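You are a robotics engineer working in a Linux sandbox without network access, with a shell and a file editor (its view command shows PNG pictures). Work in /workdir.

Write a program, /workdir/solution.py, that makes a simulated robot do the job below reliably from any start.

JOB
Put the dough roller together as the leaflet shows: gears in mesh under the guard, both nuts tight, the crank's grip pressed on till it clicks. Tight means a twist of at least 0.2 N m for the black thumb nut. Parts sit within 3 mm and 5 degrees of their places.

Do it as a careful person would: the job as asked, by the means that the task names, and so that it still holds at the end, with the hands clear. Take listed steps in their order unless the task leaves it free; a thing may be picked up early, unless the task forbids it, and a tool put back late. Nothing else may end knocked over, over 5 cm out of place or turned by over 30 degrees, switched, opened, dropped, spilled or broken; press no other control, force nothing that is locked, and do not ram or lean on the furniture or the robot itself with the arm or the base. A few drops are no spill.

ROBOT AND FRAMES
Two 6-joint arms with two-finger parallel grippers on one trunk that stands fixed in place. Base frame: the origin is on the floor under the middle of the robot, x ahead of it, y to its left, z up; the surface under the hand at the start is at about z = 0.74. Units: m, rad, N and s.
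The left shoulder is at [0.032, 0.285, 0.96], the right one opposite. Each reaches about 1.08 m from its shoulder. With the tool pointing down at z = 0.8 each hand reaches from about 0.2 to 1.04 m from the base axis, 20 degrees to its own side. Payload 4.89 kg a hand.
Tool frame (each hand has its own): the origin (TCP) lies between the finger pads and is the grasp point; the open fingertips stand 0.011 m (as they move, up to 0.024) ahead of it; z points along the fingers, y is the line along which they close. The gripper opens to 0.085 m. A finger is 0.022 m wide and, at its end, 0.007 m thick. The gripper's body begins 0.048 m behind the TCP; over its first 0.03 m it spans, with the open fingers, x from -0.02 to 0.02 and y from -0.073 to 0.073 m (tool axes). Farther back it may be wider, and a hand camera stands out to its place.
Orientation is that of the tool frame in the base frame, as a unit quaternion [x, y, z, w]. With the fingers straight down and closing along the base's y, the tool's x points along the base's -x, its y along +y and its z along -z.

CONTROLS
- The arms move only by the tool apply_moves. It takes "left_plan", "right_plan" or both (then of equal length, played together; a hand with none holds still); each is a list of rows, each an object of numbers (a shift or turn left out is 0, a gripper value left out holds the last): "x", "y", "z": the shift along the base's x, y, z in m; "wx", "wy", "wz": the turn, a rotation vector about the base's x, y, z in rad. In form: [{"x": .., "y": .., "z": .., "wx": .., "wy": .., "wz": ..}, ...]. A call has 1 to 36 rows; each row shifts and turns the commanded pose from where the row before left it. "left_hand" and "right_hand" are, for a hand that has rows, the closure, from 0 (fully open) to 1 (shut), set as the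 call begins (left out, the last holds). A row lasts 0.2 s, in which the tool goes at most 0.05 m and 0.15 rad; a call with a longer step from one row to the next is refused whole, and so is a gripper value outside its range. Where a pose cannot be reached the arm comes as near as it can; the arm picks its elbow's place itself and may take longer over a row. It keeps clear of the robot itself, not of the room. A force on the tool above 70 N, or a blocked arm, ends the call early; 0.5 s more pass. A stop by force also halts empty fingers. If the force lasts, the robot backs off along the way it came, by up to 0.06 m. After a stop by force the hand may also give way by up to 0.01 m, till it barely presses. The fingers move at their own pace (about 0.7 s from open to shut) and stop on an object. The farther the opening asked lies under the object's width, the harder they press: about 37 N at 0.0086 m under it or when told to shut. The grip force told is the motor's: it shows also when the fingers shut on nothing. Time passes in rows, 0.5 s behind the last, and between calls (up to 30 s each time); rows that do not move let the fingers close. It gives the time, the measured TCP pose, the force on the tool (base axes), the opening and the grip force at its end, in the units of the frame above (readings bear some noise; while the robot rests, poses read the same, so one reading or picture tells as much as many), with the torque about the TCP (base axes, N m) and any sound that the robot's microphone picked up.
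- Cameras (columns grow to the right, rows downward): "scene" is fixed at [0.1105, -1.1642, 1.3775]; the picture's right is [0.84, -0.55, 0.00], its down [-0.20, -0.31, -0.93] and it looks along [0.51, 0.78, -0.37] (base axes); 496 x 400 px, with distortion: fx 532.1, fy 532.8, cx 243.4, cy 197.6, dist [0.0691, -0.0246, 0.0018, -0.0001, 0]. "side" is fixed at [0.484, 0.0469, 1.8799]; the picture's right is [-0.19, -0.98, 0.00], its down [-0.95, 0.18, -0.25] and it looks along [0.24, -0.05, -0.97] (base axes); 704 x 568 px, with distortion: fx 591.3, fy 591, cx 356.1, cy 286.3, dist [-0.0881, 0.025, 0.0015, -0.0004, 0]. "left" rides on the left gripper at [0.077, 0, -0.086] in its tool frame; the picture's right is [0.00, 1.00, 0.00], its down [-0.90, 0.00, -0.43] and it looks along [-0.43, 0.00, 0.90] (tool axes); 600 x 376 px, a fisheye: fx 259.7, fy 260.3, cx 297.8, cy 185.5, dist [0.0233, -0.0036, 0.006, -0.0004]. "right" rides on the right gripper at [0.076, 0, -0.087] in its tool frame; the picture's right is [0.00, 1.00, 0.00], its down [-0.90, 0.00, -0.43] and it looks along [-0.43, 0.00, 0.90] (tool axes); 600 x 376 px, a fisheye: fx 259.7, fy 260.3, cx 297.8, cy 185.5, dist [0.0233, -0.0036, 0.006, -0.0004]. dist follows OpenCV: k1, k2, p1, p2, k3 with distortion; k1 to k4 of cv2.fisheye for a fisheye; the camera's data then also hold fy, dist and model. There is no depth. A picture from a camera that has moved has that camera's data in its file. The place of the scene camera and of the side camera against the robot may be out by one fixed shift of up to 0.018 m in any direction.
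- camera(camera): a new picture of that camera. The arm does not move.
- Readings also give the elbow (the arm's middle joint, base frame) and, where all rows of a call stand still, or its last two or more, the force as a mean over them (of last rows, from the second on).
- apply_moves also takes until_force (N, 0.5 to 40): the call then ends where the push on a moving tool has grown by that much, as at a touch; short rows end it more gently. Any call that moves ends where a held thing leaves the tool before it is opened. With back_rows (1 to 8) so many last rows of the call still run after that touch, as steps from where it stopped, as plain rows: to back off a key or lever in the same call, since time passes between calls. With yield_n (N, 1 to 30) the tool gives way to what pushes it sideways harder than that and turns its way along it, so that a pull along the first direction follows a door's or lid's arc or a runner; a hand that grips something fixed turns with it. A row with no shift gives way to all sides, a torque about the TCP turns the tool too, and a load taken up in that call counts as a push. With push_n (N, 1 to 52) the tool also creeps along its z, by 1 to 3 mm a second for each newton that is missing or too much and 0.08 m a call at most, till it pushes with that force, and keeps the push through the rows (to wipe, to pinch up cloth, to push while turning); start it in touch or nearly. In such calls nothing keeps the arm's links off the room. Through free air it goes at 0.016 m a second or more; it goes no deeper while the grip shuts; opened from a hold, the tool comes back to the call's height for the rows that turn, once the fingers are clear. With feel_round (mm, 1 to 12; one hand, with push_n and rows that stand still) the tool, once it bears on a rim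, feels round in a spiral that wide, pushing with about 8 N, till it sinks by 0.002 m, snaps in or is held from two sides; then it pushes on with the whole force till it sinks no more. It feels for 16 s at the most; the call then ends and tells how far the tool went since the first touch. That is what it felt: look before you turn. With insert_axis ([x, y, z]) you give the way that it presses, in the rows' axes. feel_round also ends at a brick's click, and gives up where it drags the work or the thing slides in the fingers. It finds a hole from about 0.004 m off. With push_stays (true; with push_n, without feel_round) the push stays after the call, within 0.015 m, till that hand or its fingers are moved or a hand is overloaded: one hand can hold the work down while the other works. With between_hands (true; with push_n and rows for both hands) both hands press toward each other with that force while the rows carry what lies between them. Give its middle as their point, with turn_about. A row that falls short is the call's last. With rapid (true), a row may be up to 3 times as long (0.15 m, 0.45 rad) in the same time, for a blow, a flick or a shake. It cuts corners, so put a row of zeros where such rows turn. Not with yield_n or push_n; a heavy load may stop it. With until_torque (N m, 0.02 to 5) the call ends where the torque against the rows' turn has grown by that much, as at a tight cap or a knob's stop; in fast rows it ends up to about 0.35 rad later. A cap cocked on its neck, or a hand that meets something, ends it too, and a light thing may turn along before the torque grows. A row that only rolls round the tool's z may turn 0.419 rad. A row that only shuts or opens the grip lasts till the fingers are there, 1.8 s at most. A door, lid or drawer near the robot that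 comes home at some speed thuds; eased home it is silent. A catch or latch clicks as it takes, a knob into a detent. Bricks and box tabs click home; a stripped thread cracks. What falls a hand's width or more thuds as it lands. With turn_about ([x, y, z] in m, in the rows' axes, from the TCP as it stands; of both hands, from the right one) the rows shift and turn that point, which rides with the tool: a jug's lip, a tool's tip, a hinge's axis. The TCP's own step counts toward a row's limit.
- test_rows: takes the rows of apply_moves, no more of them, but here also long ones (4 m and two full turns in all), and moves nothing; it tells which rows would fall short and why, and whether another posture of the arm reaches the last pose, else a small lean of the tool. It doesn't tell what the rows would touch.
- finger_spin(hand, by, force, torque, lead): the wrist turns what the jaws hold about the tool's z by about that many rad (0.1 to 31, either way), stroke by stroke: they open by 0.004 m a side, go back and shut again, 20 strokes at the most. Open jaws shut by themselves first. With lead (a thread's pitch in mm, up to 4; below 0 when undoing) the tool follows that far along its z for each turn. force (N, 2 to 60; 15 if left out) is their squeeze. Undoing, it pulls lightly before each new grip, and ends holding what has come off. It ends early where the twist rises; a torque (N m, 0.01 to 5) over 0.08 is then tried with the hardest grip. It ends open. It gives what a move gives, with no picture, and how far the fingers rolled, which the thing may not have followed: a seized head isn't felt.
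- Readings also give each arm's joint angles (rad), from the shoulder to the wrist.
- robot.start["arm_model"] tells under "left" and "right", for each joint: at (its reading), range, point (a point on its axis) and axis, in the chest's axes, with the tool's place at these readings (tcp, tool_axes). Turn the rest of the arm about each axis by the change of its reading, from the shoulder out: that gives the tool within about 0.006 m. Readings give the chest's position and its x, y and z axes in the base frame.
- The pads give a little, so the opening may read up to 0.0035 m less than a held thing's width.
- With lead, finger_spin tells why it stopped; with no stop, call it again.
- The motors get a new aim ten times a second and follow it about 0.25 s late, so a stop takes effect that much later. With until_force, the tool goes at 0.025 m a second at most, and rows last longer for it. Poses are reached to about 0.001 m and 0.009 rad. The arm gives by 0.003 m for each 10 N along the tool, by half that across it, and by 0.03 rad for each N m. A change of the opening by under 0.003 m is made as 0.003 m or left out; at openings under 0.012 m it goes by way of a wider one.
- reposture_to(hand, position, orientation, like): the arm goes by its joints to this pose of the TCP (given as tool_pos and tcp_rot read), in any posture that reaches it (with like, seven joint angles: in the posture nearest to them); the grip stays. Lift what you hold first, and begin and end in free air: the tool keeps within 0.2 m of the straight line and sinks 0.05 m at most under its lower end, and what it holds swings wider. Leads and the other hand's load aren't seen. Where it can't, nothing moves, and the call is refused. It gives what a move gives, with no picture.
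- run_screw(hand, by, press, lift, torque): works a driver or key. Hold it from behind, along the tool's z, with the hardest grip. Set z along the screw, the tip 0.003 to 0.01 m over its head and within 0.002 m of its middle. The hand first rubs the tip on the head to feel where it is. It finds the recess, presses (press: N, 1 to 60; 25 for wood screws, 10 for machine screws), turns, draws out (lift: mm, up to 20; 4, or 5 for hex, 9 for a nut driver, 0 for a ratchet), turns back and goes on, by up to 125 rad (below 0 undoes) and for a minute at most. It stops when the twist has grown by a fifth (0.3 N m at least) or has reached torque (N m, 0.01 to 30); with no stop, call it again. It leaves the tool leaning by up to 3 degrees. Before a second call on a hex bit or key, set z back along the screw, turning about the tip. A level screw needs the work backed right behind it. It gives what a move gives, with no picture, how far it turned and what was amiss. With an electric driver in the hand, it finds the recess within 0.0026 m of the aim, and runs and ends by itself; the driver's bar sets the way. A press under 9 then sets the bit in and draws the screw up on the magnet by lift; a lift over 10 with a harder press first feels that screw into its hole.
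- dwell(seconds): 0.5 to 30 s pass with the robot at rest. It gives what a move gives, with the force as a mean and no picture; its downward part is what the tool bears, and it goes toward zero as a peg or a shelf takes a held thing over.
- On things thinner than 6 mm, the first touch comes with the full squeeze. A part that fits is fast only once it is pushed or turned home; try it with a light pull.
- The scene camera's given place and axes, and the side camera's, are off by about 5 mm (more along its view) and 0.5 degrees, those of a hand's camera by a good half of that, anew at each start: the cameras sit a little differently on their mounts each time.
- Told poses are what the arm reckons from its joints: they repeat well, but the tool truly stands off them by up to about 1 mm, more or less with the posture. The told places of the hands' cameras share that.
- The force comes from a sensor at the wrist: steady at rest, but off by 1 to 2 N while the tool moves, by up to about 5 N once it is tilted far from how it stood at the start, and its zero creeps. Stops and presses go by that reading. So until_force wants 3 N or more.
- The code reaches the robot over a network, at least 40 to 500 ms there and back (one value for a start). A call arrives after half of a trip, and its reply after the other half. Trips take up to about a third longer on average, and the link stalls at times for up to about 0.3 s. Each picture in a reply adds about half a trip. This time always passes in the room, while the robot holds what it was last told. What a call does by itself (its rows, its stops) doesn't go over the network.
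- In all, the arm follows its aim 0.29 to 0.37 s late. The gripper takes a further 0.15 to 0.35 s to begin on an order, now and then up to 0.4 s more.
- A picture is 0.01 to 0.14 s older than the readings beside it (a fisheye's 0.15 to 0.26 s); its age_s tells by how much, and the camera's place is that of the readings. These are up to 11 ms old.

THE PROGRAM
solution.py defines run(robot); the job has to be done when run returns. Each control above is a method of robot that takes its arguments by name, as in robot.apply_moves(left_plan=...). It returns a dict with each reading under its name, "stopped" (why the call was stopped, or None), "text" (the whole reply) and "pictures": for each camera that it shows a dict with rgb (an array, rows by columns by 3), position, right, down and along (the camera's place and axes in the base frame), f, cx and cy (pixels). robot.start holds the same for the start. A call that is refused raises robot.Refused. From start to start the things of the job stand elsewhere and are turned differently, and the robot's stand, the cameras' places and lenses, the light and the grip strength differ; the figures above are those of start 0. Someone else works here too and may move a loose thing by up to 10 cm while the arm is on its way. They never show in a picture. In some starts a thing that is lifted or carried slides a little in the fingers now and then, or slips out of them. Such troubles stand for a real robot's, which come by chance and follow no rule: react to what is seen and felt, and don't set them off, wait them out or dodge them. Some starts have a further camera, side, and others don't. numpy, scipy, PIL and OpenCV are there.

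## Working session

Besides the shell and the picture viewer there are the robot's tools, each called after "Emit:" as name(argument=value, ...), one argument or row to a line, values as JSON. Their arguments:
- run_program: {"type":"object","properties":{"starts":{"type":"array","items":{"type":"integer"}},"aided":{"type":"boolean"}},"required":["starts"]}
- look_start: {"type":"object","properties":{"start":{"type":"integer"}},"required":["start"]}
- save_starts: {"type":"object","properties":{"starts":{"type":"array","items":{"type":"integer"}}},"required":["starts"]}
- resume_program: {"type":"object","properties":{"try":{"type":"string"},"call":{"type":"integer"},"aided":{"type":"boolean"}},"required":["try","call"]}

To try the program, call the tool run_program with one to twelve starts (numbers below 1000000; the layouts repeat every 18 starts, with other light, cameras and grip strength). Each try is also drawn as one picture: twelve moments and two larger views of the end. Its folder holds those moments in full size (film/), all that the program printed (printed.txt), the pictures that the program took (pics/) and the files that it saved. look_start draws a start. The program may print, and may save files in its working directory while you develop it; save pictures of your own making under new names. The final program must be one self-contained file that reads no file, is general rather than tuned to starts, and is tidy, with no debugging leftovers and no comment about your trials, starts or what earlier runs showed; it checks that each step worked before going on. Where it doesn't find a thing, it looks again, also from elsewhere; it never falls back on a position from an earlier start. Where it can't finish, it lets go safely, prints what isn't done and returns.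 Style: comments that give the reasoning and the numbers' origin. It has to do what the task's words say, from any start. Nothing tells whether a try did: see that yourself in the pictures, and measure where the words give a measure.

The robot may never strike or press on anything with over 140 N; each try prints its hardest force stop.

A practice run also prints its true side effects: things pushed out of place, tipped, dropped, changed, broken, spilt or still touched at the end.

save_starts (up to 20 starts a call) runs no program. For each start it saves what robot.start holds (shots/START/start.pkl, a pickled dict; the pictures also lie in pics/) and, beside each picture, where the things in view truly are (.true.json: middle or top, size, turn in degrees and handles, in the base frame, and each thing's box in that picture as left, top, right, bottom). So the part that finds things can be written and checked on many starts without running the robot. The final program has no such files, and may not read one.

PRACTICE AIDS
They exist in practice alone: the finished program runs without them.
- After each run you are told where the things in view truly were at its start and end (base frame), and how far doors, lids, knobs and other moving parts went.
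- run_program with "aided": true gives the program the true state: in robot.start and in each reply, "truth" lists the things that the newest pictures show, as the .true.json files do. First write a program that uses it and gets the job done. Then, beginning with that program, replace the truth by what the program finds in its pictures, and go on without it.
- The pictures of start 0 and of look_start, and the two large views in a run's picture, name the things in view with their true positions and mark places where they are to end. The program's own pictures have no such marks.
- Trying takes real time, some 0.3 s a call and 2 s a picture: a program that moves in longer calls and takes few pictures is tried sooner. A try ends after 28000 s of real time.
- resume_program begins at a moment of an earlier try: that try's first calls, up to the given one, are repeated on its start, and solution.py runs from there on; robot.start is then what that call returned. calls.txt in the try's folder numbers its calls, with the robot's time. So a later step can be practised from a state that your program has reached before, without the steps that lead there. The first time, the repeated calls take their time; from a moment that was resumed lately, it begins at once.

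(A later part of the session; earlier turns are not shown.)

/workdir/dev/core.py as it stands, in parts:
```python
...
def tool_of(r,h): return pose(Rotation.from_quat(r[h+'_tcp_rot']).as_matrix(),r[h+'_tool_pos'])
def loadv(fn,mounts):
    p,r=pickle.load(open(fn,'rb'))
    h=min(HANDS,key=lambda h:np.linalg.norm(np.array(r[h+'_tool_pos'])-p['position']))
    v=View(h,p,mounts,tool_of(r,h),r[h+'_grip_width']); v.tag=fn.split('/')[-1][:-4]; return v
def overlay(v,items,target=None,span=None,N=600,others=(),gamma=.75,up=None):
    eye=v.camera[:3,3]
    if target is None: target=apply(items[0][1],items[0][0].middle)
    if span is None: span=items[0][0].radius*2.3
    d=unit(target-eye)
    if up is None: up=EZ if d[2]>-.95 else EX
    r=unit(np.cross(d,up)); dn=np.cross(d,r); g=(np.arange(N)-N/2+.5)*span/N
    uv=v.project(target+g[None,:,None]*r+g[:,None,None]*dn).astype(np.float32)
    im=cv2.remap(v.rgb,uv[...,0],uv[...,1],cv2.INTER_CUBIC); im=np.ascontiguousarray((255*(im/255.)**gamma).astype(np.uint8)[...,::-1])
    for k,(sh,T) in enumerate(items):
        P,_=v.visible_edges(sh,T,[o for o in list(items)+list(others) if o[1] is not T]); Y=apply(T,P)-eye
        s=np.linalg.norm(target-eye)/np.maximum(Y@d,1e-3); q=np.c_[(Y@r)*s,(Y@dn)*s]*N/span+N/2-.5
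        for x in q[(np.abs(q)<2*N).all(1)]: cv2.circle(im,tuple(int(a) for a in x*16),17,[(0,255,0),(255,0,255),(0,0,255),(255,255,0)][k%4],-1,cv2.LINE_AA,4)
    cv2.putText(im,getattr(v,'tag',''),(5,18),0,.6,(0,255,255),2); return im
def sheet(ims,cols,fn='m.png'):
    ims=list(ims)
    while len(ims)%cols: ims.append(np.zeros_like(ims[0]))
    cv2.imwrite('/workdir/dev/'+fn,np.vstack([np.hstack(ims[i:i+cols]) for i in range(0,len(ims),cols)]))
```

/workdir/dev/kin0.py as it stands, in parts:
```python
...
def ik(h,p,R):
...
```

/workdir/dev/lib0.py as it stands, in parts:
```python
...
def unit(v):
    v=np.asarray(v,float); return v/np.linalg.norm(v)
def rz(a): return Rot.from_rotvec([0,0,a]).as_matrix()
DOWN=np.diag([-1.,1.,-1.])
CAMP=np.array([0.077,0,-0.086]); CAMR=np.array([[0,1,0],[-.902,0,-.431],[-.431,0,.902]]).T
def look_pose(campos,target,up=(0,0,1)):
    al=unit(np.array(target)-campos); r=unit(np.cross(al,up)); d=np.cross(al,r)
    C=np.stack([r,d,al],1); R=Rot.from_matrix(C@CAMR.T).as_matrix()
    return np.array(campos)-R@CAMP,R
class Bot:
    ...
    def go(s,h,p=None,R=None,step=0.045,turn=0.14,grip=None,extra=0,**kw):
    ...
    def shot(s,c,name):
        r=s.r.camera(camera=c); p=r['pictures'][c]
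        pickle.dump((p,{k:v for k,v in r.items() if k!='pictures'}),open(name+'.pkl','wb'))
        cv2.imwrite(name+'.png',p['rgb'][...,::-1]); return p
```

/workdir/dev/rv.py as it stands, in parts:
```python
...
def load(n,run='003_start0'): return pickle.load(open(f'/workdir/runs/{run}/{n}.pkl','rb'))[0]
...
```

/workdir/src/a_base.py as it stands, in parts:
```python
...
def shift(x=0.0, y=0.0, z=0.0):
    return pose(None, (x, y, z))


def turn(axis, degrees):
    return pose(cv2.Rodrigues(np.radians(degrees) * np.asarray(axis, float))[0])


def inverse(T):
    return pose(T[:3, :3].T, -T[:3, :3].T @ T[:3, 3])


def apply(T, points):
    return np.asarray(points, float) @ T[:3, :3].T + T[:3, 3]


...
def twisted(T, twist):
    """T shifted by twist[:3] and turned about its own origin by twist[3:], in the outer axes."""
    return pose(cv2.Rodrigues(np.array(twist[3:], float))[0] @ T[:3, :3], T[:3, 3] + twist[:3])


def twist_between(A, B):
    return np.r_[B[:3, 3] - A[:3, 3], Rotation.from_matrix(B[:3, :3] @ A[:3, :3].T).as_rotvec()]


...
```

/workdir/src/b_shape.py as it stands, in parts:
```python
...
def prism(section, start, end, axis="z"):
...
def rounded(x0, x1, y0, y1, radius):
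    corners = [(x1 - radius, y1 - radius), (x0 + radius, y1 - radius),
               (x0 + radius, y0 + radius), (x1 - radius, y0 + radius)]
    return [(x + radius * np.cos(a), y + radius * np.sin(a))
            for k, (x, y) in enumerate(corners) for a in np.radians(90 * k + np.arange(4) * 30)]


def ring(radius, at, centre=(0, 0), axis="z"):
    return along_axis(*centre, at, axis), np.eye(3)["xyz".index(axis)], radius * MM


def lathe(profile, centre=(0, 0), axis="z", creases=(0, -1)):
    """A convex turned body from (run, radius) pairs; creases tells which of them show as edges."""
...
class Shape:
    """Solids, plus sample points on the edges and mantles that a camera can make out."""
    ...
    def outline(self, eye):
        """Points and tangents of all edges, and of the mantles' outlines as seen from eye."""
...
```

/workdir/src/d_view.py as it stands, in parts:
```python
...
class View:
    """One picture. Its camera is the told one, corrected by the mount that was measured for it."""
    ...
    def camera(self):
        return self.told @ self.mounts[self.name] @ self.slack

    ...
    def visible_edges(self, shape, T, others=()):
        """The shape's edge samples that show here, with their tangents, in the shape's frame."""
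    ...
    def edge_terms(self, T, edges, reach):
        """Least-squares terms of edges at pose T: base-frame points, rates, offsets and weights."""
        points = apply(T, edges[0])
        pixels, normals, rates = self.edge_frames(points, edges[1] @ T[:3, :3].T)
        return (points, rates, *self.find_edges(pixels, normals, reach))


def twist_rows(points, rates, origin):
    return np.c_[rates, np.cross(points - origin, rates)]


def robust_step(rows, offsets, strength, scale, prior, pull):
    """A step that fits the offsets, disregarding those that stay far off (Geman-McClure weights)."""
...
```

```bash
cd /workdir/dev; cat > pm.py <<'E'
from core import *
def frame(d):
    S=[prism(rounded(-d['b0'],d['b1'],-d['by'],d['by'],d['br']),0,d['bz'])]
    for s in(1,-1):
        a,b=sorted((s*d['pi'],s*d['po']))
        S.append(box(a,b,-d['py'],d['py'],d['bz'],d['seat']))
        for t in(1,-1):
            S.append(prism([(t*d['sl'],d['led']),(t*d['py'],d['led']),(t*d['py'],d['top']),(t*(d['sl']+d['ch']),d['top']),(t*d['sl'],d['top']-d['ch'])],a,b,'x'))
            S.append(prism([(t*d['u'],d['seat']),(t*d['py'],d['seat']),(t*d['py'],d['led']),(t*(d['u']+2),d['led']),(t*d['u'],d['led']-2)],a,b,'x'))
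            S.append(prism([(t*d['u'],d['seat']),(t*(d['u']-3.4),d['seat']),(t*d['u'],d['seat']+3.4)],a,b,'x'))
            S.append(lathe([(d['bz'],d['pr']),(d['pz']-3,d['pr']),(d['pz'],d['pr']-1.8)],(s*d['px'],t*d['pyy']),creases=(0,1)))
        S.append(lathe([(d['top'],3),(d['st']-1,3),(d['st'],2)],(s*d['sx'],-s*d['sy']),creases=(2,)))
    S+=[box(d['k0'],d['k1'],-d['ky'],d['ky'],d['bz'],d['kz']),box(d['r0'],d['r1'],-d['ry'],d['ry'],d['bz'],d['kz'])]
    return Shape(S,step=3)
Dframe=dict(b0=98,b1=130,by=95,br=10,bz=12,pi=76,po=90,py=26,seat=94.5,sl=10.75,led=107,top=166,ch=2,u=6,pr=4,pz=23,px=45,pyy=60,st=187,sx=83,sy=20,k0=98,k1=114,ky=23,kz=26,r0=119,r1=126,ry=20)
def roller(d):
    S=[lathe([(-d['L'],d['R']-1),(-d['L']+1,d['R']),(d['L']-1,d['R']),(d['L'],d['R']-1)],axis='x',creases=(1,2)),
       lathe([(d['L'],d['r']),(d['g0'],d['r'])],axis='x'),lathe([(-d['e'],d['r']),(-d['L'],d['r'])],axis='x'),
       lathe([(d['g0'],d['gr']),(d['g1'],d['gr'])],axis='x',creases=())]
    if 'h' in d:
        a=np.radians(np.arange(6)*60+d['ha']);S.append(prism(np.c_[np.cos(a),np.sin(a)]*d['hr'],-d['h'],-d['e'],'x'))
    for k in range(12):
        a=np.radians(30*k+d['ga']);c,s=np.cos(a),np.sin(a)
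        S.append(prism([(c*r-s*w,s*r+c*w) for r,w in((d['gr']-.5,-d['tw']),(d['gt'],-d['tt']),(d['gt'],d['tt']),(d['gr']-.5,d['tw']))],d['g0'],d['g1'],'x'))
    return Shape(S)
Dlong=dict(L=72,R=16.5,r=5.5,g0=96,g1=105,e=97,h=118,hr=5.5,ha=0,ga=0,gr=13.5,gt=20.3,tw=2.3,tt=.8)
Dshort=dict(L=72,R=16.5,r=5.5,g0=96,g1=105,e=95,ga=0,gr=13.5,gt=20.3,tw=2.3,tt=.8)
def block(d):
    H=d['H'];S=[box(-d['x'],d['x'],-d['c'],d['c'],0,d.get('seat',H))]
    for t in(1,-1):
        for s in(1,-1):S.append(box(s*d['g'],s*d['x'],t*d['c'],t*d['y'],0,H))
        if 'seat' in d:
            S.append(prism([(t*d['u'],d['seat']),(t*d['c'],d['seat']),(t*d['c'],H),(t*(d['u']+d['ch']),H),(t*d['u'],H-d['ch'])],-d['x'],d['x'],'x'))
            S.append(prism([(t*d['u'],d['seat']),(t*(d['u']-3.4),d['seat']),(t*d['u'],d['seat']+3.4)],-d['x'],d['x'],'x'))
    return Shape(S,step=1.5)
Dbr=dict(H=36,x=10.6,c=10.8,g=7.6,y=17.5,seat=22,u=6,ch=2.5);Dk=dict(H=25.5,x=10.6,c=10.8,g=7.6,y=17.5)
def nut(d): return Shape([lathe([(d['z'],d['R']),(d['H'],d['R'])]),lathe([(0,d['r']),(d['z'],d['r'])],creases=(0,))],[ring(d['hole'],d['H'])],step=1.5)
Dn=dict(z=4,H=15,R=13,r=8,hole=3.5)
def crank(d): return Shape([lathe([(0,d['R']),(d['H']-.8,d['R']),(d['H'],d['R']-.8)],creases=(0,1)),box(d['R']-2,d['L']-d['r']+2.5,-d['w'],d['w'],0,d['t']),lathe([(0,d['r']),(d['t'],d['r'])],(d['L'],0)),lathe([(d['t'],d['p']),(d['P']-1,d['p']),(d['P'],d['p']-1)],(d['L'],0),creases=(0,2))],step=1.5)
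Dc=dict(R=12,H=22,L=68,r=9,w=7,t=8,p=4,P=40)
def grip(d): return Shape([lathe([(0,d['r0']),(d['z1'],d['r1']),(d['z2'],d['r2']),(d['L'],d['r3'])])],[ring(d['hole'],0)],step=1.5)
Dg=dict(r0=8.5,z1=30,r1=11.3,z2=49,r2=11,L=56,r3=7.5,hole=4.5)
def plate(d): return Shape([prism(rounded(-d['x'],d['x'],-d['y'],d['y'],d['r']),0,d['t'])],[ring(d['hole'],d['t'],(s*d['sx'],-s*d['sy'])) for s in(1,-1)])
Dp=dict(x=92,y=28,r=4,t=8,hole=3.5,sx=83,sy=20)
def table(d): return Shape([box(-d['xi'],d['xi'],-d['y'],d['y'],0,d['b']),box(-d['xi'],d['xi'],-d['y'],d['y'],d['s0'],d['s1'])]+[box(s*d['xi'],s*d['x'],-d['y'],d['y'],0,d['H']) for s in(1,-1)],[ring(d['hole'],d['b'],(s*d['hx'],d['hy'])) for s in(1,-1)],step=3)
Dt=dict(xi=65,x=69,y=26,b=4,s0=99,s1=102,H=117,hole=5.5,hx=45,hy=0)
def guard(d): return Shape([box(d['xi'],d['x'],-d['y'],d['y'],0,d['H']),box(-d['x'],d['xi'],-d['yi'],d['yi'],d['zi'],d['H'])]+[box(-d['x'],d['xi'],s*d['yi'],s*d['y'],0,d['H']) for s in(1,-1)],step=3)
Dgd=dict(xi=8,x=11,y=27.5,yi=24.5,H=147,zi=144)
def P(x,y,z,yaw): return shift(x,y,z)@turn(EZ,yaw)
def bundle(objs,links,reaches,fitdims=True,fitmount=True,slack=True,verbose=True):
    # objs: name->dict(fn,d,T,dof,fix); links: list of (view,[names])
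    mounts=links[0][0].mounts
    for reach in reaches:
        idx={};n=0;prior=[];pull=[]
        def add(key,pr,pu):
            nonlocal n; idx[key]=slice(n,n+len(pr));n+=len(pr);prior.extend(pr);pull.extend(pu)
        for h in mounts: add(h,[1/.003**2*.1]*3+[1/.005**2*.1]*3 if fitmount else [1e16]*6,-twist_between(np.eye(4),mounts[h])*fitmount)
        for i,(v,_) in enumerate(links): add(i,[1/.0003**2]*3+[1/.0005**2]*3 if slack else [1e16]*6,-twist_between(np.eye(4),v.slack))
        for k,o in objs.items():
            add(k,[1e3 if f else 1e16 for f in o['dof']],[0]*6); o['sh']=o['fn'](o['d'])
            o['keys']=[x for x in o['d'] if x not in o.get('fix',())] if fitdims else []
            o['pert']=[o['fn']({**o['d'],x:o['d'][x]+.02}) for x in o['keys']]
            add((k,'d'),[1.]*len(o['keys']),[0]*len(o['keys']))
        R,O,W=[],[],[]
        for i,(v,names) in enumerate(links):
            for k in names:
                o=objs[k];T=o['T'];e=v.visible_edges(o['sh'],T,[(q['sh'],q['T']) for q in objs.values() if q is not o])
                if len(e[0])<3:continue
                pts,rates,off,st=v.edge_terms(T,e,reach);J=np.zeros((len(pts),n));J[:,idx[k]]=twist_rows(pts,rates,T[:3,3])
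                C=v.camera;J[:,idx[v.name]]=J[:,idx[i]]=-twist_rows(apply(inverse(C),pts),rates@C[:3,:3],0)
                from scipy.spatial import cKDTree
                eye=apply(inverse(T),C[:3,3])
                for j,sh in enumerate(o['pert']):
                    p2,t2=sh.outline(eye);dd,ii=cKDTree(np.c_[p2,t2*.002]).query(np.c_[e[0],e[1]*.002])
                    g=(((p2[ii]-e[0])@T[:3,:3].T)*rates).sum(1)/.02; g[np.abs(g)>1.6*np.linalg.norm(rates,axis=1)*MM]=0
                    J[:,idx[(k,'d')].start+j]=g
                R.append(J);O.append(off);W.append(st)
        R,O,W=map(np.concatenate,(R,O,W));step,N=robust_step(R,O,W,max(.5,reach/3),np.array(prior),np.array(pull))
        sd=np.sqrt(np.diag(np.linalg.inv(N)))
        for h in mounts: mounts[h]=twisted(mounts[h],step[idx[h]])
        for i,(v,_) in enumerate(links): v.slack=twisted(v.slack,step[idx[i]])
        for k,o in objs.items():
            o['T']=twisted(o['T'],step[idx[k]])
            for x,s in zip(o['keys'],step[idx[(k,'d')]]):o['d'][x]+=s
            o['sd']=dict(zip(o['keys'],sd[idx[(k,'d')]]));o['sh']=o['fn'](o['d'])
        if verbose:print(reach,len(O),'med',np.round(np.median(np.abs(O[W>.5])),2),end='; ')
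    print()
    for h in mounts:print(h,np.round(twist_between(np.eye(4),mounts[h])*1000,2))
    for k,o in objs.items(): print(k,np.round(o['T'][:3,3],4),np.round(Rotation.from_matrix(o['T'][:3,:3]).as_euler('ZYX',degrees=True),2),' '.join(f"{x}={o['d'][x]:.2f}"+('?' if o['sd'][x]>.3 else '') for x in o['keys']))
E
cat > fit1.py <<'E'
from pm import *
mounts={h:np.eye(4) for h in HANDS}
V={f.split('/')[-1][:-4]:loadv(f,mounts) for f in glob.glob('../runs/003_start0/*.pkl')}
objs={'frame':dict(fn=frame,d=Dframe,T=P(.783,.0343,.74,-1),dof=[1,1,0,0,0,1],fix=['ch'])}
L=[(V[n],['frame']) for n in 'f_top f_a f_b f_c p1_top p2_top p1_a p1_b p1_c p1_d p2_a p2_c'.split()]
bundle(objs,L,[12,10,8,6,5,4,3],fitdims=False,slack=False)
bundle(objs,L,[5,4,3,3,2,2])
for v,_ in L:print(v.tag,np.round(twist_between(np.eye(4),v.slack)*1000,2))
pickle.dump((mounts,objs['frame']['d'],objs['frame']['T']),open('fit1.pkl','wb'))
o=objs['frame'];sheet([overlay(V[n],[(o['sh'],o['T'])],target=apply(o['T'],t),span=s) for n,t,s in [('f_b',(0.02,0,.08),.28),('p1_a',(-.083,0,.13),.13),('p2_top',(.09,0,.05),.15)]],3)
E
time python3 fit1.py
```

```text
Traceback (most recent call last):
  File "/workdir/dev/fit1.py", line 3, in <module>
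    V={f.split('/')[-1][:-4]:loadv(f,mounts) for f in glob.glob('../runs/003_start0/*.pkl')}
                             ~~~~~^^^^^^^^^^
  File "/workdir/dev/core.py", line 6, in loadv
    h=min(HANDS,key=lambda h:np.linalg.norm(np.array(r[h+'_tool_pos'])-p['position']))
  File "/workdir/dev/core.py", line 6, in <lambda>
    h=min(HANDS,key=lambda h:np.linalg.norm(np.array(r[h+'_tool_pos'])-p['position']))
                                                     ~^^^^^^^^^^^^^^^
KeyError: 'left_tool_pos'

real	0m0.572s
user	0m0.529s
sys	0m0.118s
```

View /workdir/dev/m.png

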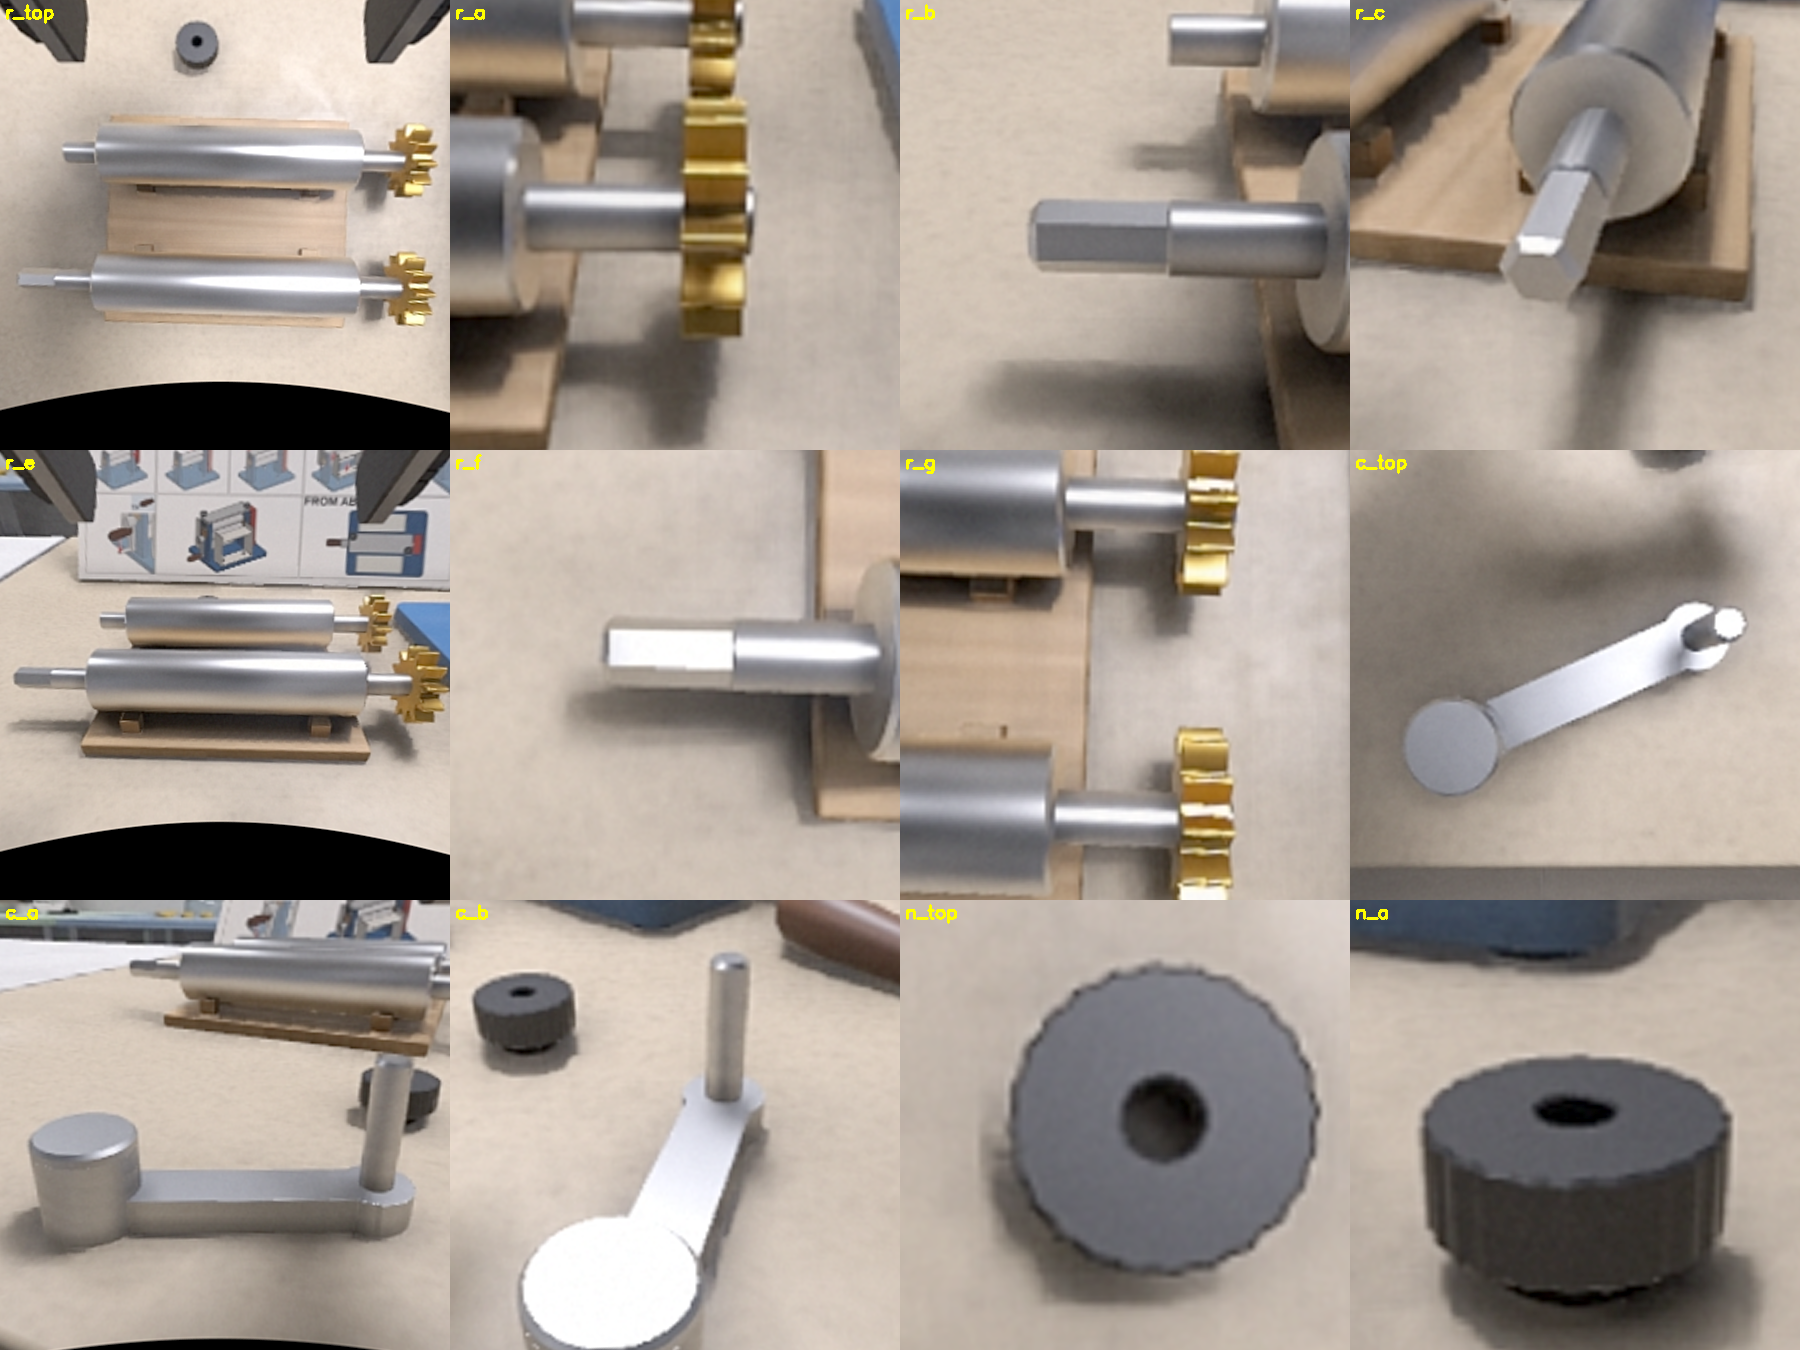

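```bash
cd /workdir/dev; python3 - <<'E'
from core import *
print(pickle.load(open('../runs/003_start0/f_a.pkl','rb'))[1].keys())
for i in range(6):
  s=pickle.load(open(f'../shots/{i}/start.pkl','rb'))
  for h in HANDS:
    v=View(h,s['pictures'][h],{});m=s['arm_model'][h];M=inverse(tool_of(s,h))@v.told
    print(h,np.round(M[:3,3]*1000,1),np.round(M[:3,:3].T.ravel(),4),s['pictures'][h]['f'],s['pictures'][h]['rgb'].shape,s['pictures'][h]['dist'],s['pictures'][h]['cx'])
E
python3 - <<'E'
s=open('/workdir/dev/core.py').read()
a=s.index('def loadv');b=s.index('def overlay')
s=s[:a]+'''S0=pickle.load(open('/workdir/shots/0/start.pkl','rb'))
NOM={h:inverse(tool_of(S0,h))@View(h,S0['pictures'][h],{}).told for h in HANDS}
def loadv(fn,mounts):
    p,r=pickle.load(open(fn,'rb')); tag=fn.split('/')[-1][:-4]
    h='right' if tag[:2] in('gd','bd') or tag in('t_top','t_c','pl_top') else 'left'
    v=View(h,p,mounts,None,.085); v.tool=v.told@inverse(NOM[h]); v.tag=tag; return v
'''+s[b:]
open('/workdir/dev/core.py','w').write(s)
E
time python3 fit1.py
```

```text
dict_keys(['stopped', 'text', 'taken', 'truth'])
left [ 77.6   0.2 -85.4] [-1.900e-03  1.000e+00 -9.000e-04 -9.022e-01 -2.100e-03 -4.314e-01
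 -4.314e-01 -0.000e+00  9.022e-01] 259.7 (376, 600, 3) [ 0.0233 -0.0036  0.006  -0.0004] 297.8
right [ 77.1  -0.9 -85.8] [-2.000e-04  1.000e+00 -1.300e-03 -9.027e-01 -8.000e-04 -4.302e-01
 -4.302e-01  1.100e-03  9.027e-01] 259.7 (376, 600, 3) [ 0.0233 -0.0036  0.006  -0.0004] 297.8
left [ 76.2   0.4 -86.1] [-8.000e-04  1.000e+00 -1.000e-04 -9.030e-01 -7.000e-04 -4.296e-01
 -4.296e-01 -3.000e-04  9.030e-01] 259.7 (376, 600, 3) [ 0.0233 -0.0036  0.006  -0.0004] 297.8
right [ 75.4  -0.1 -86.1] [-5.000e-04  1.000e+00 -8.000e-04 -9.029e-01 -8.000e-04 -4.299e-01
 -4.299e-01  5.000e-04  9.029e-01] 259.7 (376, 600, 3) [ 0.0233 -0.0036  0.006  -0.0004] 297.8
left [ 76.3   0.4 -85.8] [ 3.000e-04  1.000e+00  1.000e-04 -9.025e-01  4.000e-04 -4.307e-01
 -4.307e-01  0.000e+00  9.025e-01] 259.7 (376, 600, 3) [ 0.0233 -0.0036  0.006  -0.0004] 297.8
right [ 75.3   0.7 -85.9] [ 2.000e-04  1.000e+00 -5.000e-04 -9.022e-01 -0.000e+00 -4.312e-01
 -4.312e-01  6.000e-04  9.022e-01] 259.7 (376, 600, 3) [ 0.0233 -0.0036  0.006  -0.0004] 297.8
left [ 76.2  -0.2 -85.8] [ 3.000e-04  1.000e+00 -1.800e-03 -9.024e-01 -5.000e-04 -4.308e-01
 -4.308e-01  1.800e-03  9.024e-01] 259.7 (376, 600, 3) [ 0.0233 -0.0036  0.006  -0.0004] 297.8
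right [ 75.4   0.3 -86.4] [-3.000e-04  1.000e+00 -9.000e-04 -9.028e-01 -6.000e-04 -4.300e-01
 -4.300e-01  7.000e-04  9.028e-01] 259.7 (376, 600, 3) [ 0.0233 -0.0036  0.006  -0.0004] 297.8
left [ 76.1  -0.2 -86. ] [ 1.200e-03  1.000e+00  2.000e-04 -9.027e-01  1.100e-03 -4.302e-01
 -4.302e-01  3.000e-04  9.027e-01] 259.7 (376, 600, 3) [ 0.0233 -0.0036  0.006  -0.0004] 297.8
right [ 75.8  -0.3 -86. ] [ 2.000e-04  1.000e+00 -1.000e-04 -9.023e-01  1.000e-04 -4.310e-01
 -4.310e-01  2.000e-04  9.023e-01] 259.7 (376, 600, 3) [ 0.0233 -0.0036  0.006  -0.0004] 297.8
left [ 76.4   0.  -85.4] [-9.000e-04  1.000e+00  1.000e-03 -9.020e-01 -4.000e-04 -4.317e-01
 -4.317e-01 -1.300e-03  9.020e-01] 259.7 (376, 600, 3) [ 0.0233 -0.0036  0.006  -0.0004] 297.8
right [ 75.6  -0.8 -86.1] [-6.000e-04  1.000e+00  3.000e-04 -9.025e-01 -4.000e-04 -4.306e-01
 -4.306e-01 -5.000e-04  9.025e-01] 259.7 (376, 600, 3) [ 0.0233 -0.0036  0.006  -0.0004] 297.8
12 8867 med 2.46; 10 8781 med 1.39; 8 8695 med 1.3; 6 8732 med 1.21; 5 8732 med 1.14; 4 8727 med 1.07; 3 8722 med 0.98; 
left [ 0.5   5.78 -0.9   3.55 -2.1   1.03]
right [0. 0. 0. 0. 0. 0.]
frame [0.7834 0.0339 0.74  ] [-1.09 -0.   -0.  ] 
5 8711 med 1.09; 4 8465 med 0.23; 3 8539 med 0.2; 3 8538 med 0.19; 2 8533 med 0.18; 2 8561 med 0.18; 
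left [ 0.51  4.52 -1.77 -3.01 -2.24  1.63]
right [0. 0. 0. 0. 0. 0.]
frame [0.7828 0.0336 0.74  ] [-0.65 -0.   -0.  ] b0=97.79 b1=129.87 by=94.89 br=11.54? bz=14.17 pi=75.44 po=88.65 py=27.85 seat=91.29 sl=12.15 led=103.77 top=166.08 u=6.52 pr=4.90 pz=28.82 px=44.99 pyy=59.99 st=186.35 sx=82.08 sy=19.96 k0=98.67? k1=113.62? ky=23.86? kz=28.32? r0=119.00 r1=124.37? ry=20.05?
f_top [-0.14 -0.1   0.08  0.17  0.01  0.09]
f_a [ 0.01  0.14 -0.04  0.02 -0.28 -0.11]
f_b [ 0.05  0.1  -0.08 -0.24 -0.   -0.  ]
f_c [ 0.02 -0.11 -0.01  0.16  0.06  0.03]
p1_top [-0.   -0.03  0.16 -0.09  0.12  0.1 ]
p2_top [ 0.09  0.26 -0.15 -0.28  0.1  -0.14]
p1_a [ 0.19 -0.08 -0.09  0.15  0.14 -0.09]
p1_b [ 0.01 -0.06 -0.   -0.08  0.04 -0.05]
p1_c [-0.07  0.19  0.2  -0.07 -0.06  0.24]
p1_d [-0.13 -0.15  0.1   0.25 -0.12 -0.2 ]
p2_a [ 0.05  0.06 -0.12 -0.08  0.01 -0.02]
p2_c [-0.08 -0.23 -0.06  0.08 -0.03  0.16]
real	0m12.567s
user	0m22.938s
sys	0m1.576s
```

View /workdir/dev/m.png

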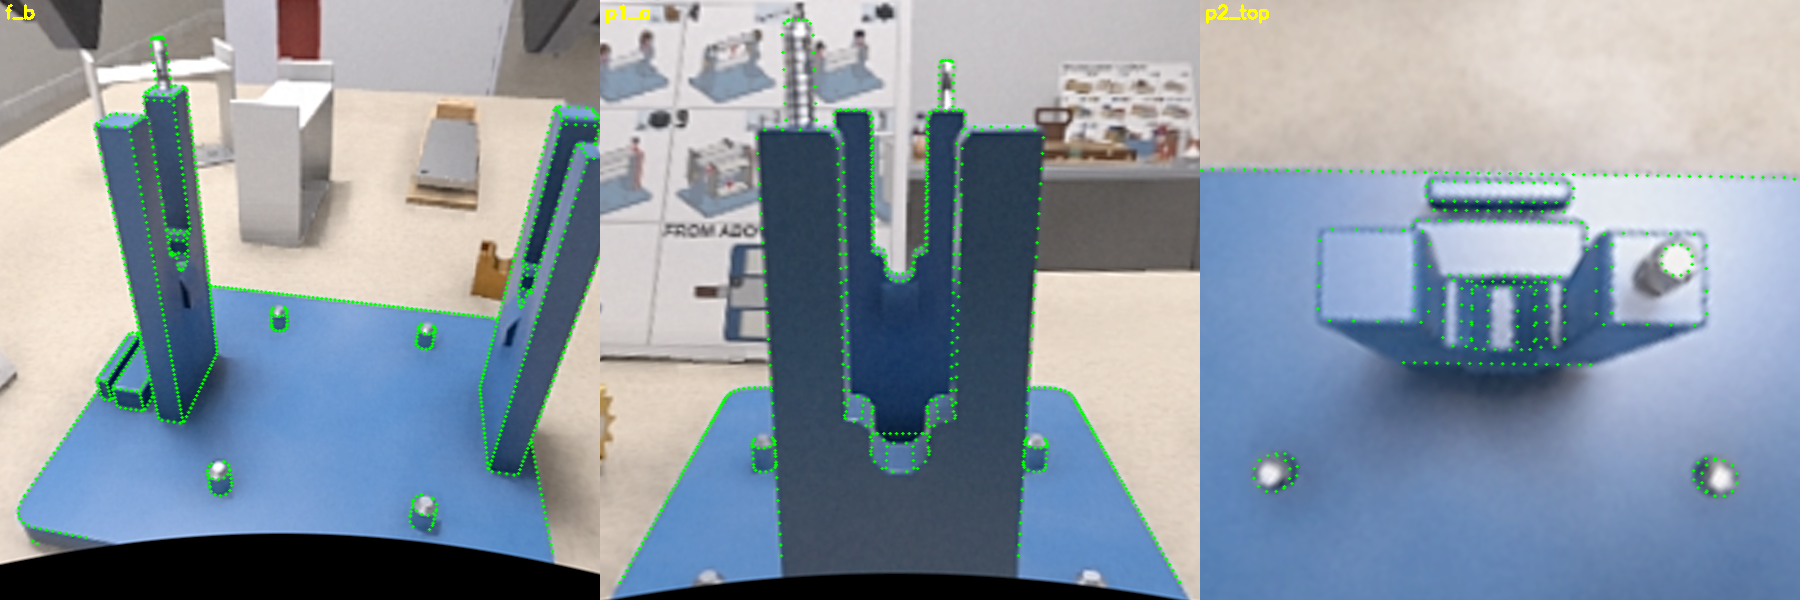

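```bash
cd /workdir/dev; cat > fit2.py <<'E'
from pm import *
mounts,Df,Tf=pickle.load(open('fit1.pkl','rb'))
V={f.split('/')[-1][:-4]:loadv(f,mounts) for f in glob.glob('../runs/003_start0/*.pkl')}
PL=[1,1,0,0,0,1];ALL=[1]*6
def c(T,off): return T@shift(*(-np.array(off)*MM))
objs={'frame':dict(fn=frame,d=Df,T=Tf,dof=PL,fix=['ch']),
 'long':dict(fn=roller,d=Dlong,T=c(P(.77,.283,.769,-92),(-6,0,0)),dof=[1,1,1,0,0,1],fix=['gr']),
 'short':dict(fn=roller,d=Dshort,T=c(P(.842,.27,.769,-92),(5,0,0)),dof=[1,1,1,0,0,1],fix=['gr']),
 'crank':dict(fn=crank,d=Dc,T=c(P(.581,.243,.74,114+180),(32.5,0,0)),dof=PL),
 'nut':dict(fn=nut,d=Dn,T=P(.66,.212,.74,0),dof=[1,1,0,0,0,0]),
 'grip':dict(fn=grip,d=Dg,T=c(P(.619,.106,.751,-8)@turn(EY,86),(0,0,28)),dof=ALL),
 'b1':dict(fn=block,d=Dbr,T=P(.683,-.113,.74,-99),dof=PL),'b2':dict(fn=block,d=dict(Dbr),T=P(.593,-.309,.74,-124),dof=PL),
 'k':dict(fn=block,d=Dk,T=P(.605,-.22,.74,166),dof=PL),
 'plate':dict(fn=plate,d=Dp,T=P(.711,-.354,.756,-95),dof=[1,1,1,0,0,1]),
 'table':dict(fn=table,d=Dt,T=P(.859,-.218,.74,-93),dof=PL),
 'guard':dict(fn=guard,d=Dgd,T=P(.906,-.511,.74,-80),dof=PL)}
G={'frame':'f_top f_a f_b f_c p1_top p2_top p1_a p1_b p1_c p1_d p2_a p2_c','long':'r_top r_a r_b r_c r_e r_f r_g','short':'r_top r_a r_b r_e r_f r_g','crank':'c_top c_a c_b n_top','nut':'n_top n_a c_b','grip':'g_top g_a g_b g_c p1_top','b1':'b_top b_a b_d','b2':'b_b b_c k_b k_top','k':'k_top k_a k_b b_c','plate':'pl_a pl_b b_b k_a pl_top bd','table':'t_a t_b t_top t_c pl_top gd_c gd_a','guard':'gd_a gd_b gd_c gd_top pl_top pl_b bd'}
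for k,g in G.items():
    if k=='frame':continue
    bundle({k:objs[k]},[(V[n],[k]) for n in g.split()],[8,6,4,3],fitdims=False,slack=False,fitmount=False,verbose=False)
L=[(v,[k for k,g in G.items() if n in g.split()]) for n,v in V.items()]
bundle(objs,L,[6,5,4,3,3,2,2,2])
pickle.dump((mounts,{k:(o['d'],o['T']) for k,o in objs.items()}),open('fit2.pkl','wb'))
sheet([overlay(V[n],[(objs[k]['sh'],objs[k]['T'])],N=450) for n,k in [('r_top','long'),('r_e','short'),('c_a','crank'),('n_a','nut'),('g_b','grip'),('b_c','b2'),('k_b','k'),('pl_b','plate'),('t_b','table'),('t_c','table'),('gd_b','guard'),('gd_c','guard')]],4,'m2.png')
E
time python3 fit2.py | tail -15
```

```text
6 23636 med 0.49; 5 24072 med 0.31; 4 25565 med 0.28; 3 26935 med 0.24; 3 26749 med 0.23; 2 27069 med 0.21; 2 26725 med 0.2; 2 26441 med 0.2; 
left [ 0.51  4.64 -1.59 -2.5  -2.26  1.38]
right [ 0.21  2.66  3.23 -2.69  3.33 -4.79]
frame [0.7828 0.0336 0.74  ] [-0.64 -0.   -0.  ] b0=97.75 b1=129.77 by=94.84 br=11.52? bz=14.23 pi=75.39 po=88.60 py=27.82 seat=91.33 sl=12.14 led=103.80 top=166.09 u=6.52 pr=4.90 pz=28.89 px=44.97 pyy=59.95 st=186.37 sx=82.06 sy=19.94 k0=98.60? k1=113.50 ky=23.89 kz=28.43? r0=118.91 r1=124.18? ry=20.08?
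long [0.7701 0.2799 0.7688] [-91.84   0.    -0.  ] L=70.56 R=16.85 r=5.97 g0=96.93 g1=107.00 e=94.05 h=113.70 hr=5.81 ha=-0.11? ga=0.69 gt=19.71 tw=3.41 tt=0.05
short [0.8422 0.2774 0.7686] [-91.87   0.    -0.  ] L=70.87 R=16.89 r=5.94 g0=96.70 g1=106.36 e=92.21 ga=-1.12 gt=19.51 tw=0.25? tt=4.59
crank [0.5677 0.2722 0.74  ] [-65.94  -0.     0.  ] R=11.93 H=22.60 L=67.74 r=8.96 w=6.98 t=8.75 p=4.00 P=39.62
nut [0.6596 0.212  0.74  ] [0. 0. 0.] z=5.03 H=14.38 R=12.96 r=7.74 hole=3.53
grip [0.5914 0.1098 0.7483] [-7.95 85.54 -0.22] r0=8.93 z1=32.02? r1=11.43 z2=49.80? r2=11.46 L=55.87 r3=7.85 hole=3.35
b1 [ 0.6834 -0.1134  0.74  ] [-99.44   0.     0.  ] H=35.38 x=10.41 c=11.12 g=7.53 y=17.13 seat=22.52 u=6.22 ch=2.65
b2 [ 0.5926 -0.3092  0.74  ] [-123.67    0.      0.  ] H=35.42 x=10.37 c=11.10 g=7.54 y=17.12 seat=22.92 u=6.30 ch=2.78
k [ 0.6044 -0.2201  0.74  ] [166.13   0.     0.  ] H=24.99 x=10.47 c=11.43 g=7.55 y=17.19
plate [ 0.7102 -0.3545  0.7555] [-95.13   0.     0.  ] x=91.84 y=27.95 r=4.01? t=8.01 hole=3.40 sx=81.82 sy=19.98
table [ 0.8588 -0.2186  0.74  ] [-92.85  -0.     0.  ] xi=65.27 x=68.28 y=25.93 b=2.98 s0=97.65 s1=97.86 H=114.89 hole=5.42 hx=45.08 hy=0.18
guard [ 0.9044 -0.5117  0.74  ] [-79.93  -0.     0.  ] xi=10.31 x=10.33 y=27.27 yi=27.21 H=146.01 zi=145.93
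real	0m35.287s
user	1m4.564s
sys	0m2.218s
```

View /workdir/dev/m2.png

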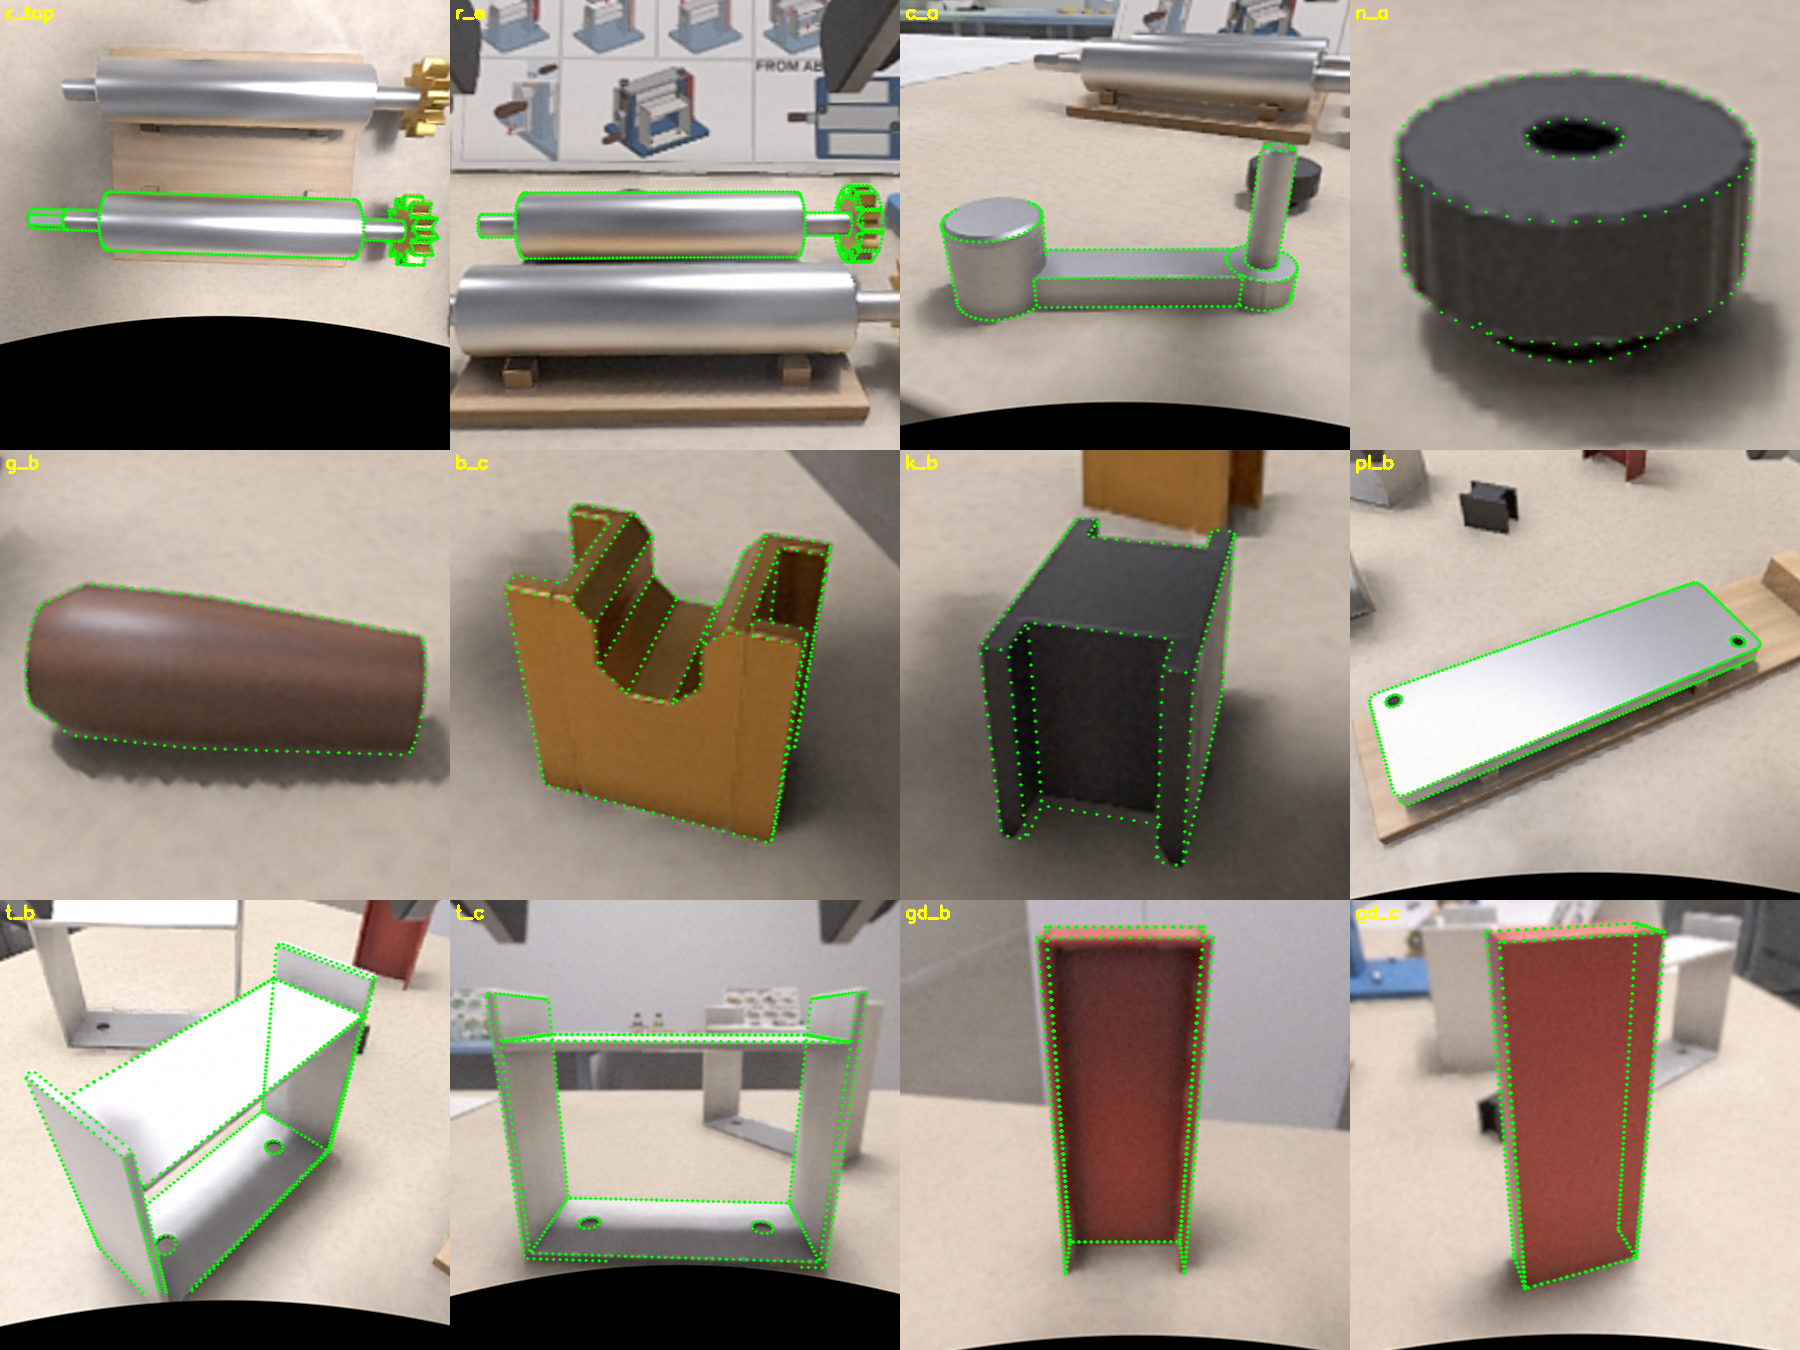

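```bash
cd /workdir; cat dev/lib0.py dev/kin0.py dev/explore.py > solution.py; cat >> solution.py <<'E'
def D(yaw): return rz(np.radians(yaw))@DOWN
def cl(w): return float(np.clip(1-w/0.085,0,1))
def rep(b,h,s): r=b.last; print(s,r[h+'_tool_pos'],'F',r[h+'_wrist_force'],'M',r[h+'_moment'],'w',r[h+'_grip_width'],r[h+'_finger_force'],r['stopped'],[k for k in r if 'sound' in k or 'heard' in k])
def pick(b,h,name,p,yaw,w,lift=1.0):
    b.go(h,[p[0],p[1],lift],D(yaw),grip=cl(w)); b.go(h,np.array(p)+[0,0,.03]); b.go(h,p,step=.01,extra=4); rep(b,h,name+' before')
    b.go(h,grip=1.0); rep(b,h,name+' shut'); b.shot(h,name+'_0'); b.go(h,np.array(p)+[0,0,.03],step=.01); b.go(h,[p[0],p[1],lift],extra=6); rep(b,h,name+' lifted'); b.shot(h,name+'_1')
def put(b,h,p,yaw,w,lift=1.0):
    b.go(h,[p[0],p[1],lift],D(yaw)); b.go(h,np.array(p)+[0,0,.02]); b.go(h,np.array(p)+[0,0,.0005],step=.01,extra=2); b.go(h,grip=cl(w)); b.go(h,[p[0],p[1],lift])
def run(robot):
    b=Bot(robot)
    # the right hand shows, the left camera looks up at it
    show=np.array([.55,-.08,1.1])
    p,R=look_pose(show+[0,.085,-.10],show+[0,0,-.03],up=(0,0,-1)); R=R@Rot.from_rotvec([0,-.2,0]).as_matrix()
    cam=show+[0,.12,-.08]; d=unit(show+[0,0,-.03]-cam); x=unit(np.cross(np.cross(d,[1,0,0]),d)); R=np.stack([x,np.cross(d,x),d],1); p=cam-R@CAMP
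    print(ik('left',p,R))
    b.go('left',[.5,.3,1.1])
    for name,h,pp,yaw,w in [('long','left',(.7696,.265,.7688+.014),-1.84-90+180,.055),('nut','left',(.6596,.212,.74+.004+.024),0,.045),('crank','left',(.5677,.2722,.74+.004+.024),-66,.045),('grip','left',(.6225,.1054,.74+.003+.024),-8,.045),
        ('bronze','right',(.6834,-.1134,.74+.018+.024),-9.44,.04),('keeper','right',(.6044,-.2201,.74+.015+.024),76.1,.04),('plate','right',(.7102,-.3545,.753+.02),84.87,.08),
        ('table','right',(.8588+.067*np.cos(np.radians(-92.85)),-.2186+.067*np.sin(np.radians(-92.85)),.74+.101+.024),-2.85,.03),('guard','right',(.9044,-.5117,.74+.12+.02),-79.93,.08)]:
        pick(b,h,name,pp,yaw,w)
        if name in('crank','nut','grip'):
            b.go(h,[.55,.1,1.1]); b.go(h,[.55,-.02,1.05],np.stack([[0,0,1.],[-1,0,0],[0,-1,0]],1)@Rot.from_rotvec([0,0,0]).as_matrix()) if name!='grip' else b.go(h,[.55,-.02,1.05],D(90))
            tip=np.array([.55,-.05,1.05 if name!='grip' else 1.03]); keep=b.cmd['right']
            d=np.array([0,1.,0]) ; x=np.array([0,0,-1.]); R=np.stack([x,np.cross(d,x),d],1)@Rot.from_rotvec([0,.15,0]).as_matrix(); p=tip-d*.13-R@CAMP
            b.go('right',p-[0,.1,0],R); b.go('right',p,extra=3); b.shot('right',name+'_under'); b.go('right',p-[0,.1,0]); b.go('right',*keep)
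            b.go(h,[.55,.15,1.1],D(0))
        put(b,h,pp,yaw,w)
        if name=='grip': b.go('left',[.5,.4,1.1],D(0))
    h='left'; b.go('right',[.6,-.5,1.1])
    b.go(h,[.783,.15,1.0],D(90),grip=1.); b.go(h,[.783,.15,.74+.004+.024],extra=4); rep(b,h,'push0')
    for k in range(10):
        b.go(h,b.cmd[h][0]+[0,-.003,0],extra=3); rep(b,h,'push')
        if abs(b.last['left_wrist_force'][1])>50:break
    b.go(h,b.cmd[h][0]+[0,.02,0]); b.go(h,[.783,.15,1.05]); print(b.last['text']); print(b.last.keys())
    print(robot.camera(camera='side')['truth'][0])
E
```

```text
(no output)
```

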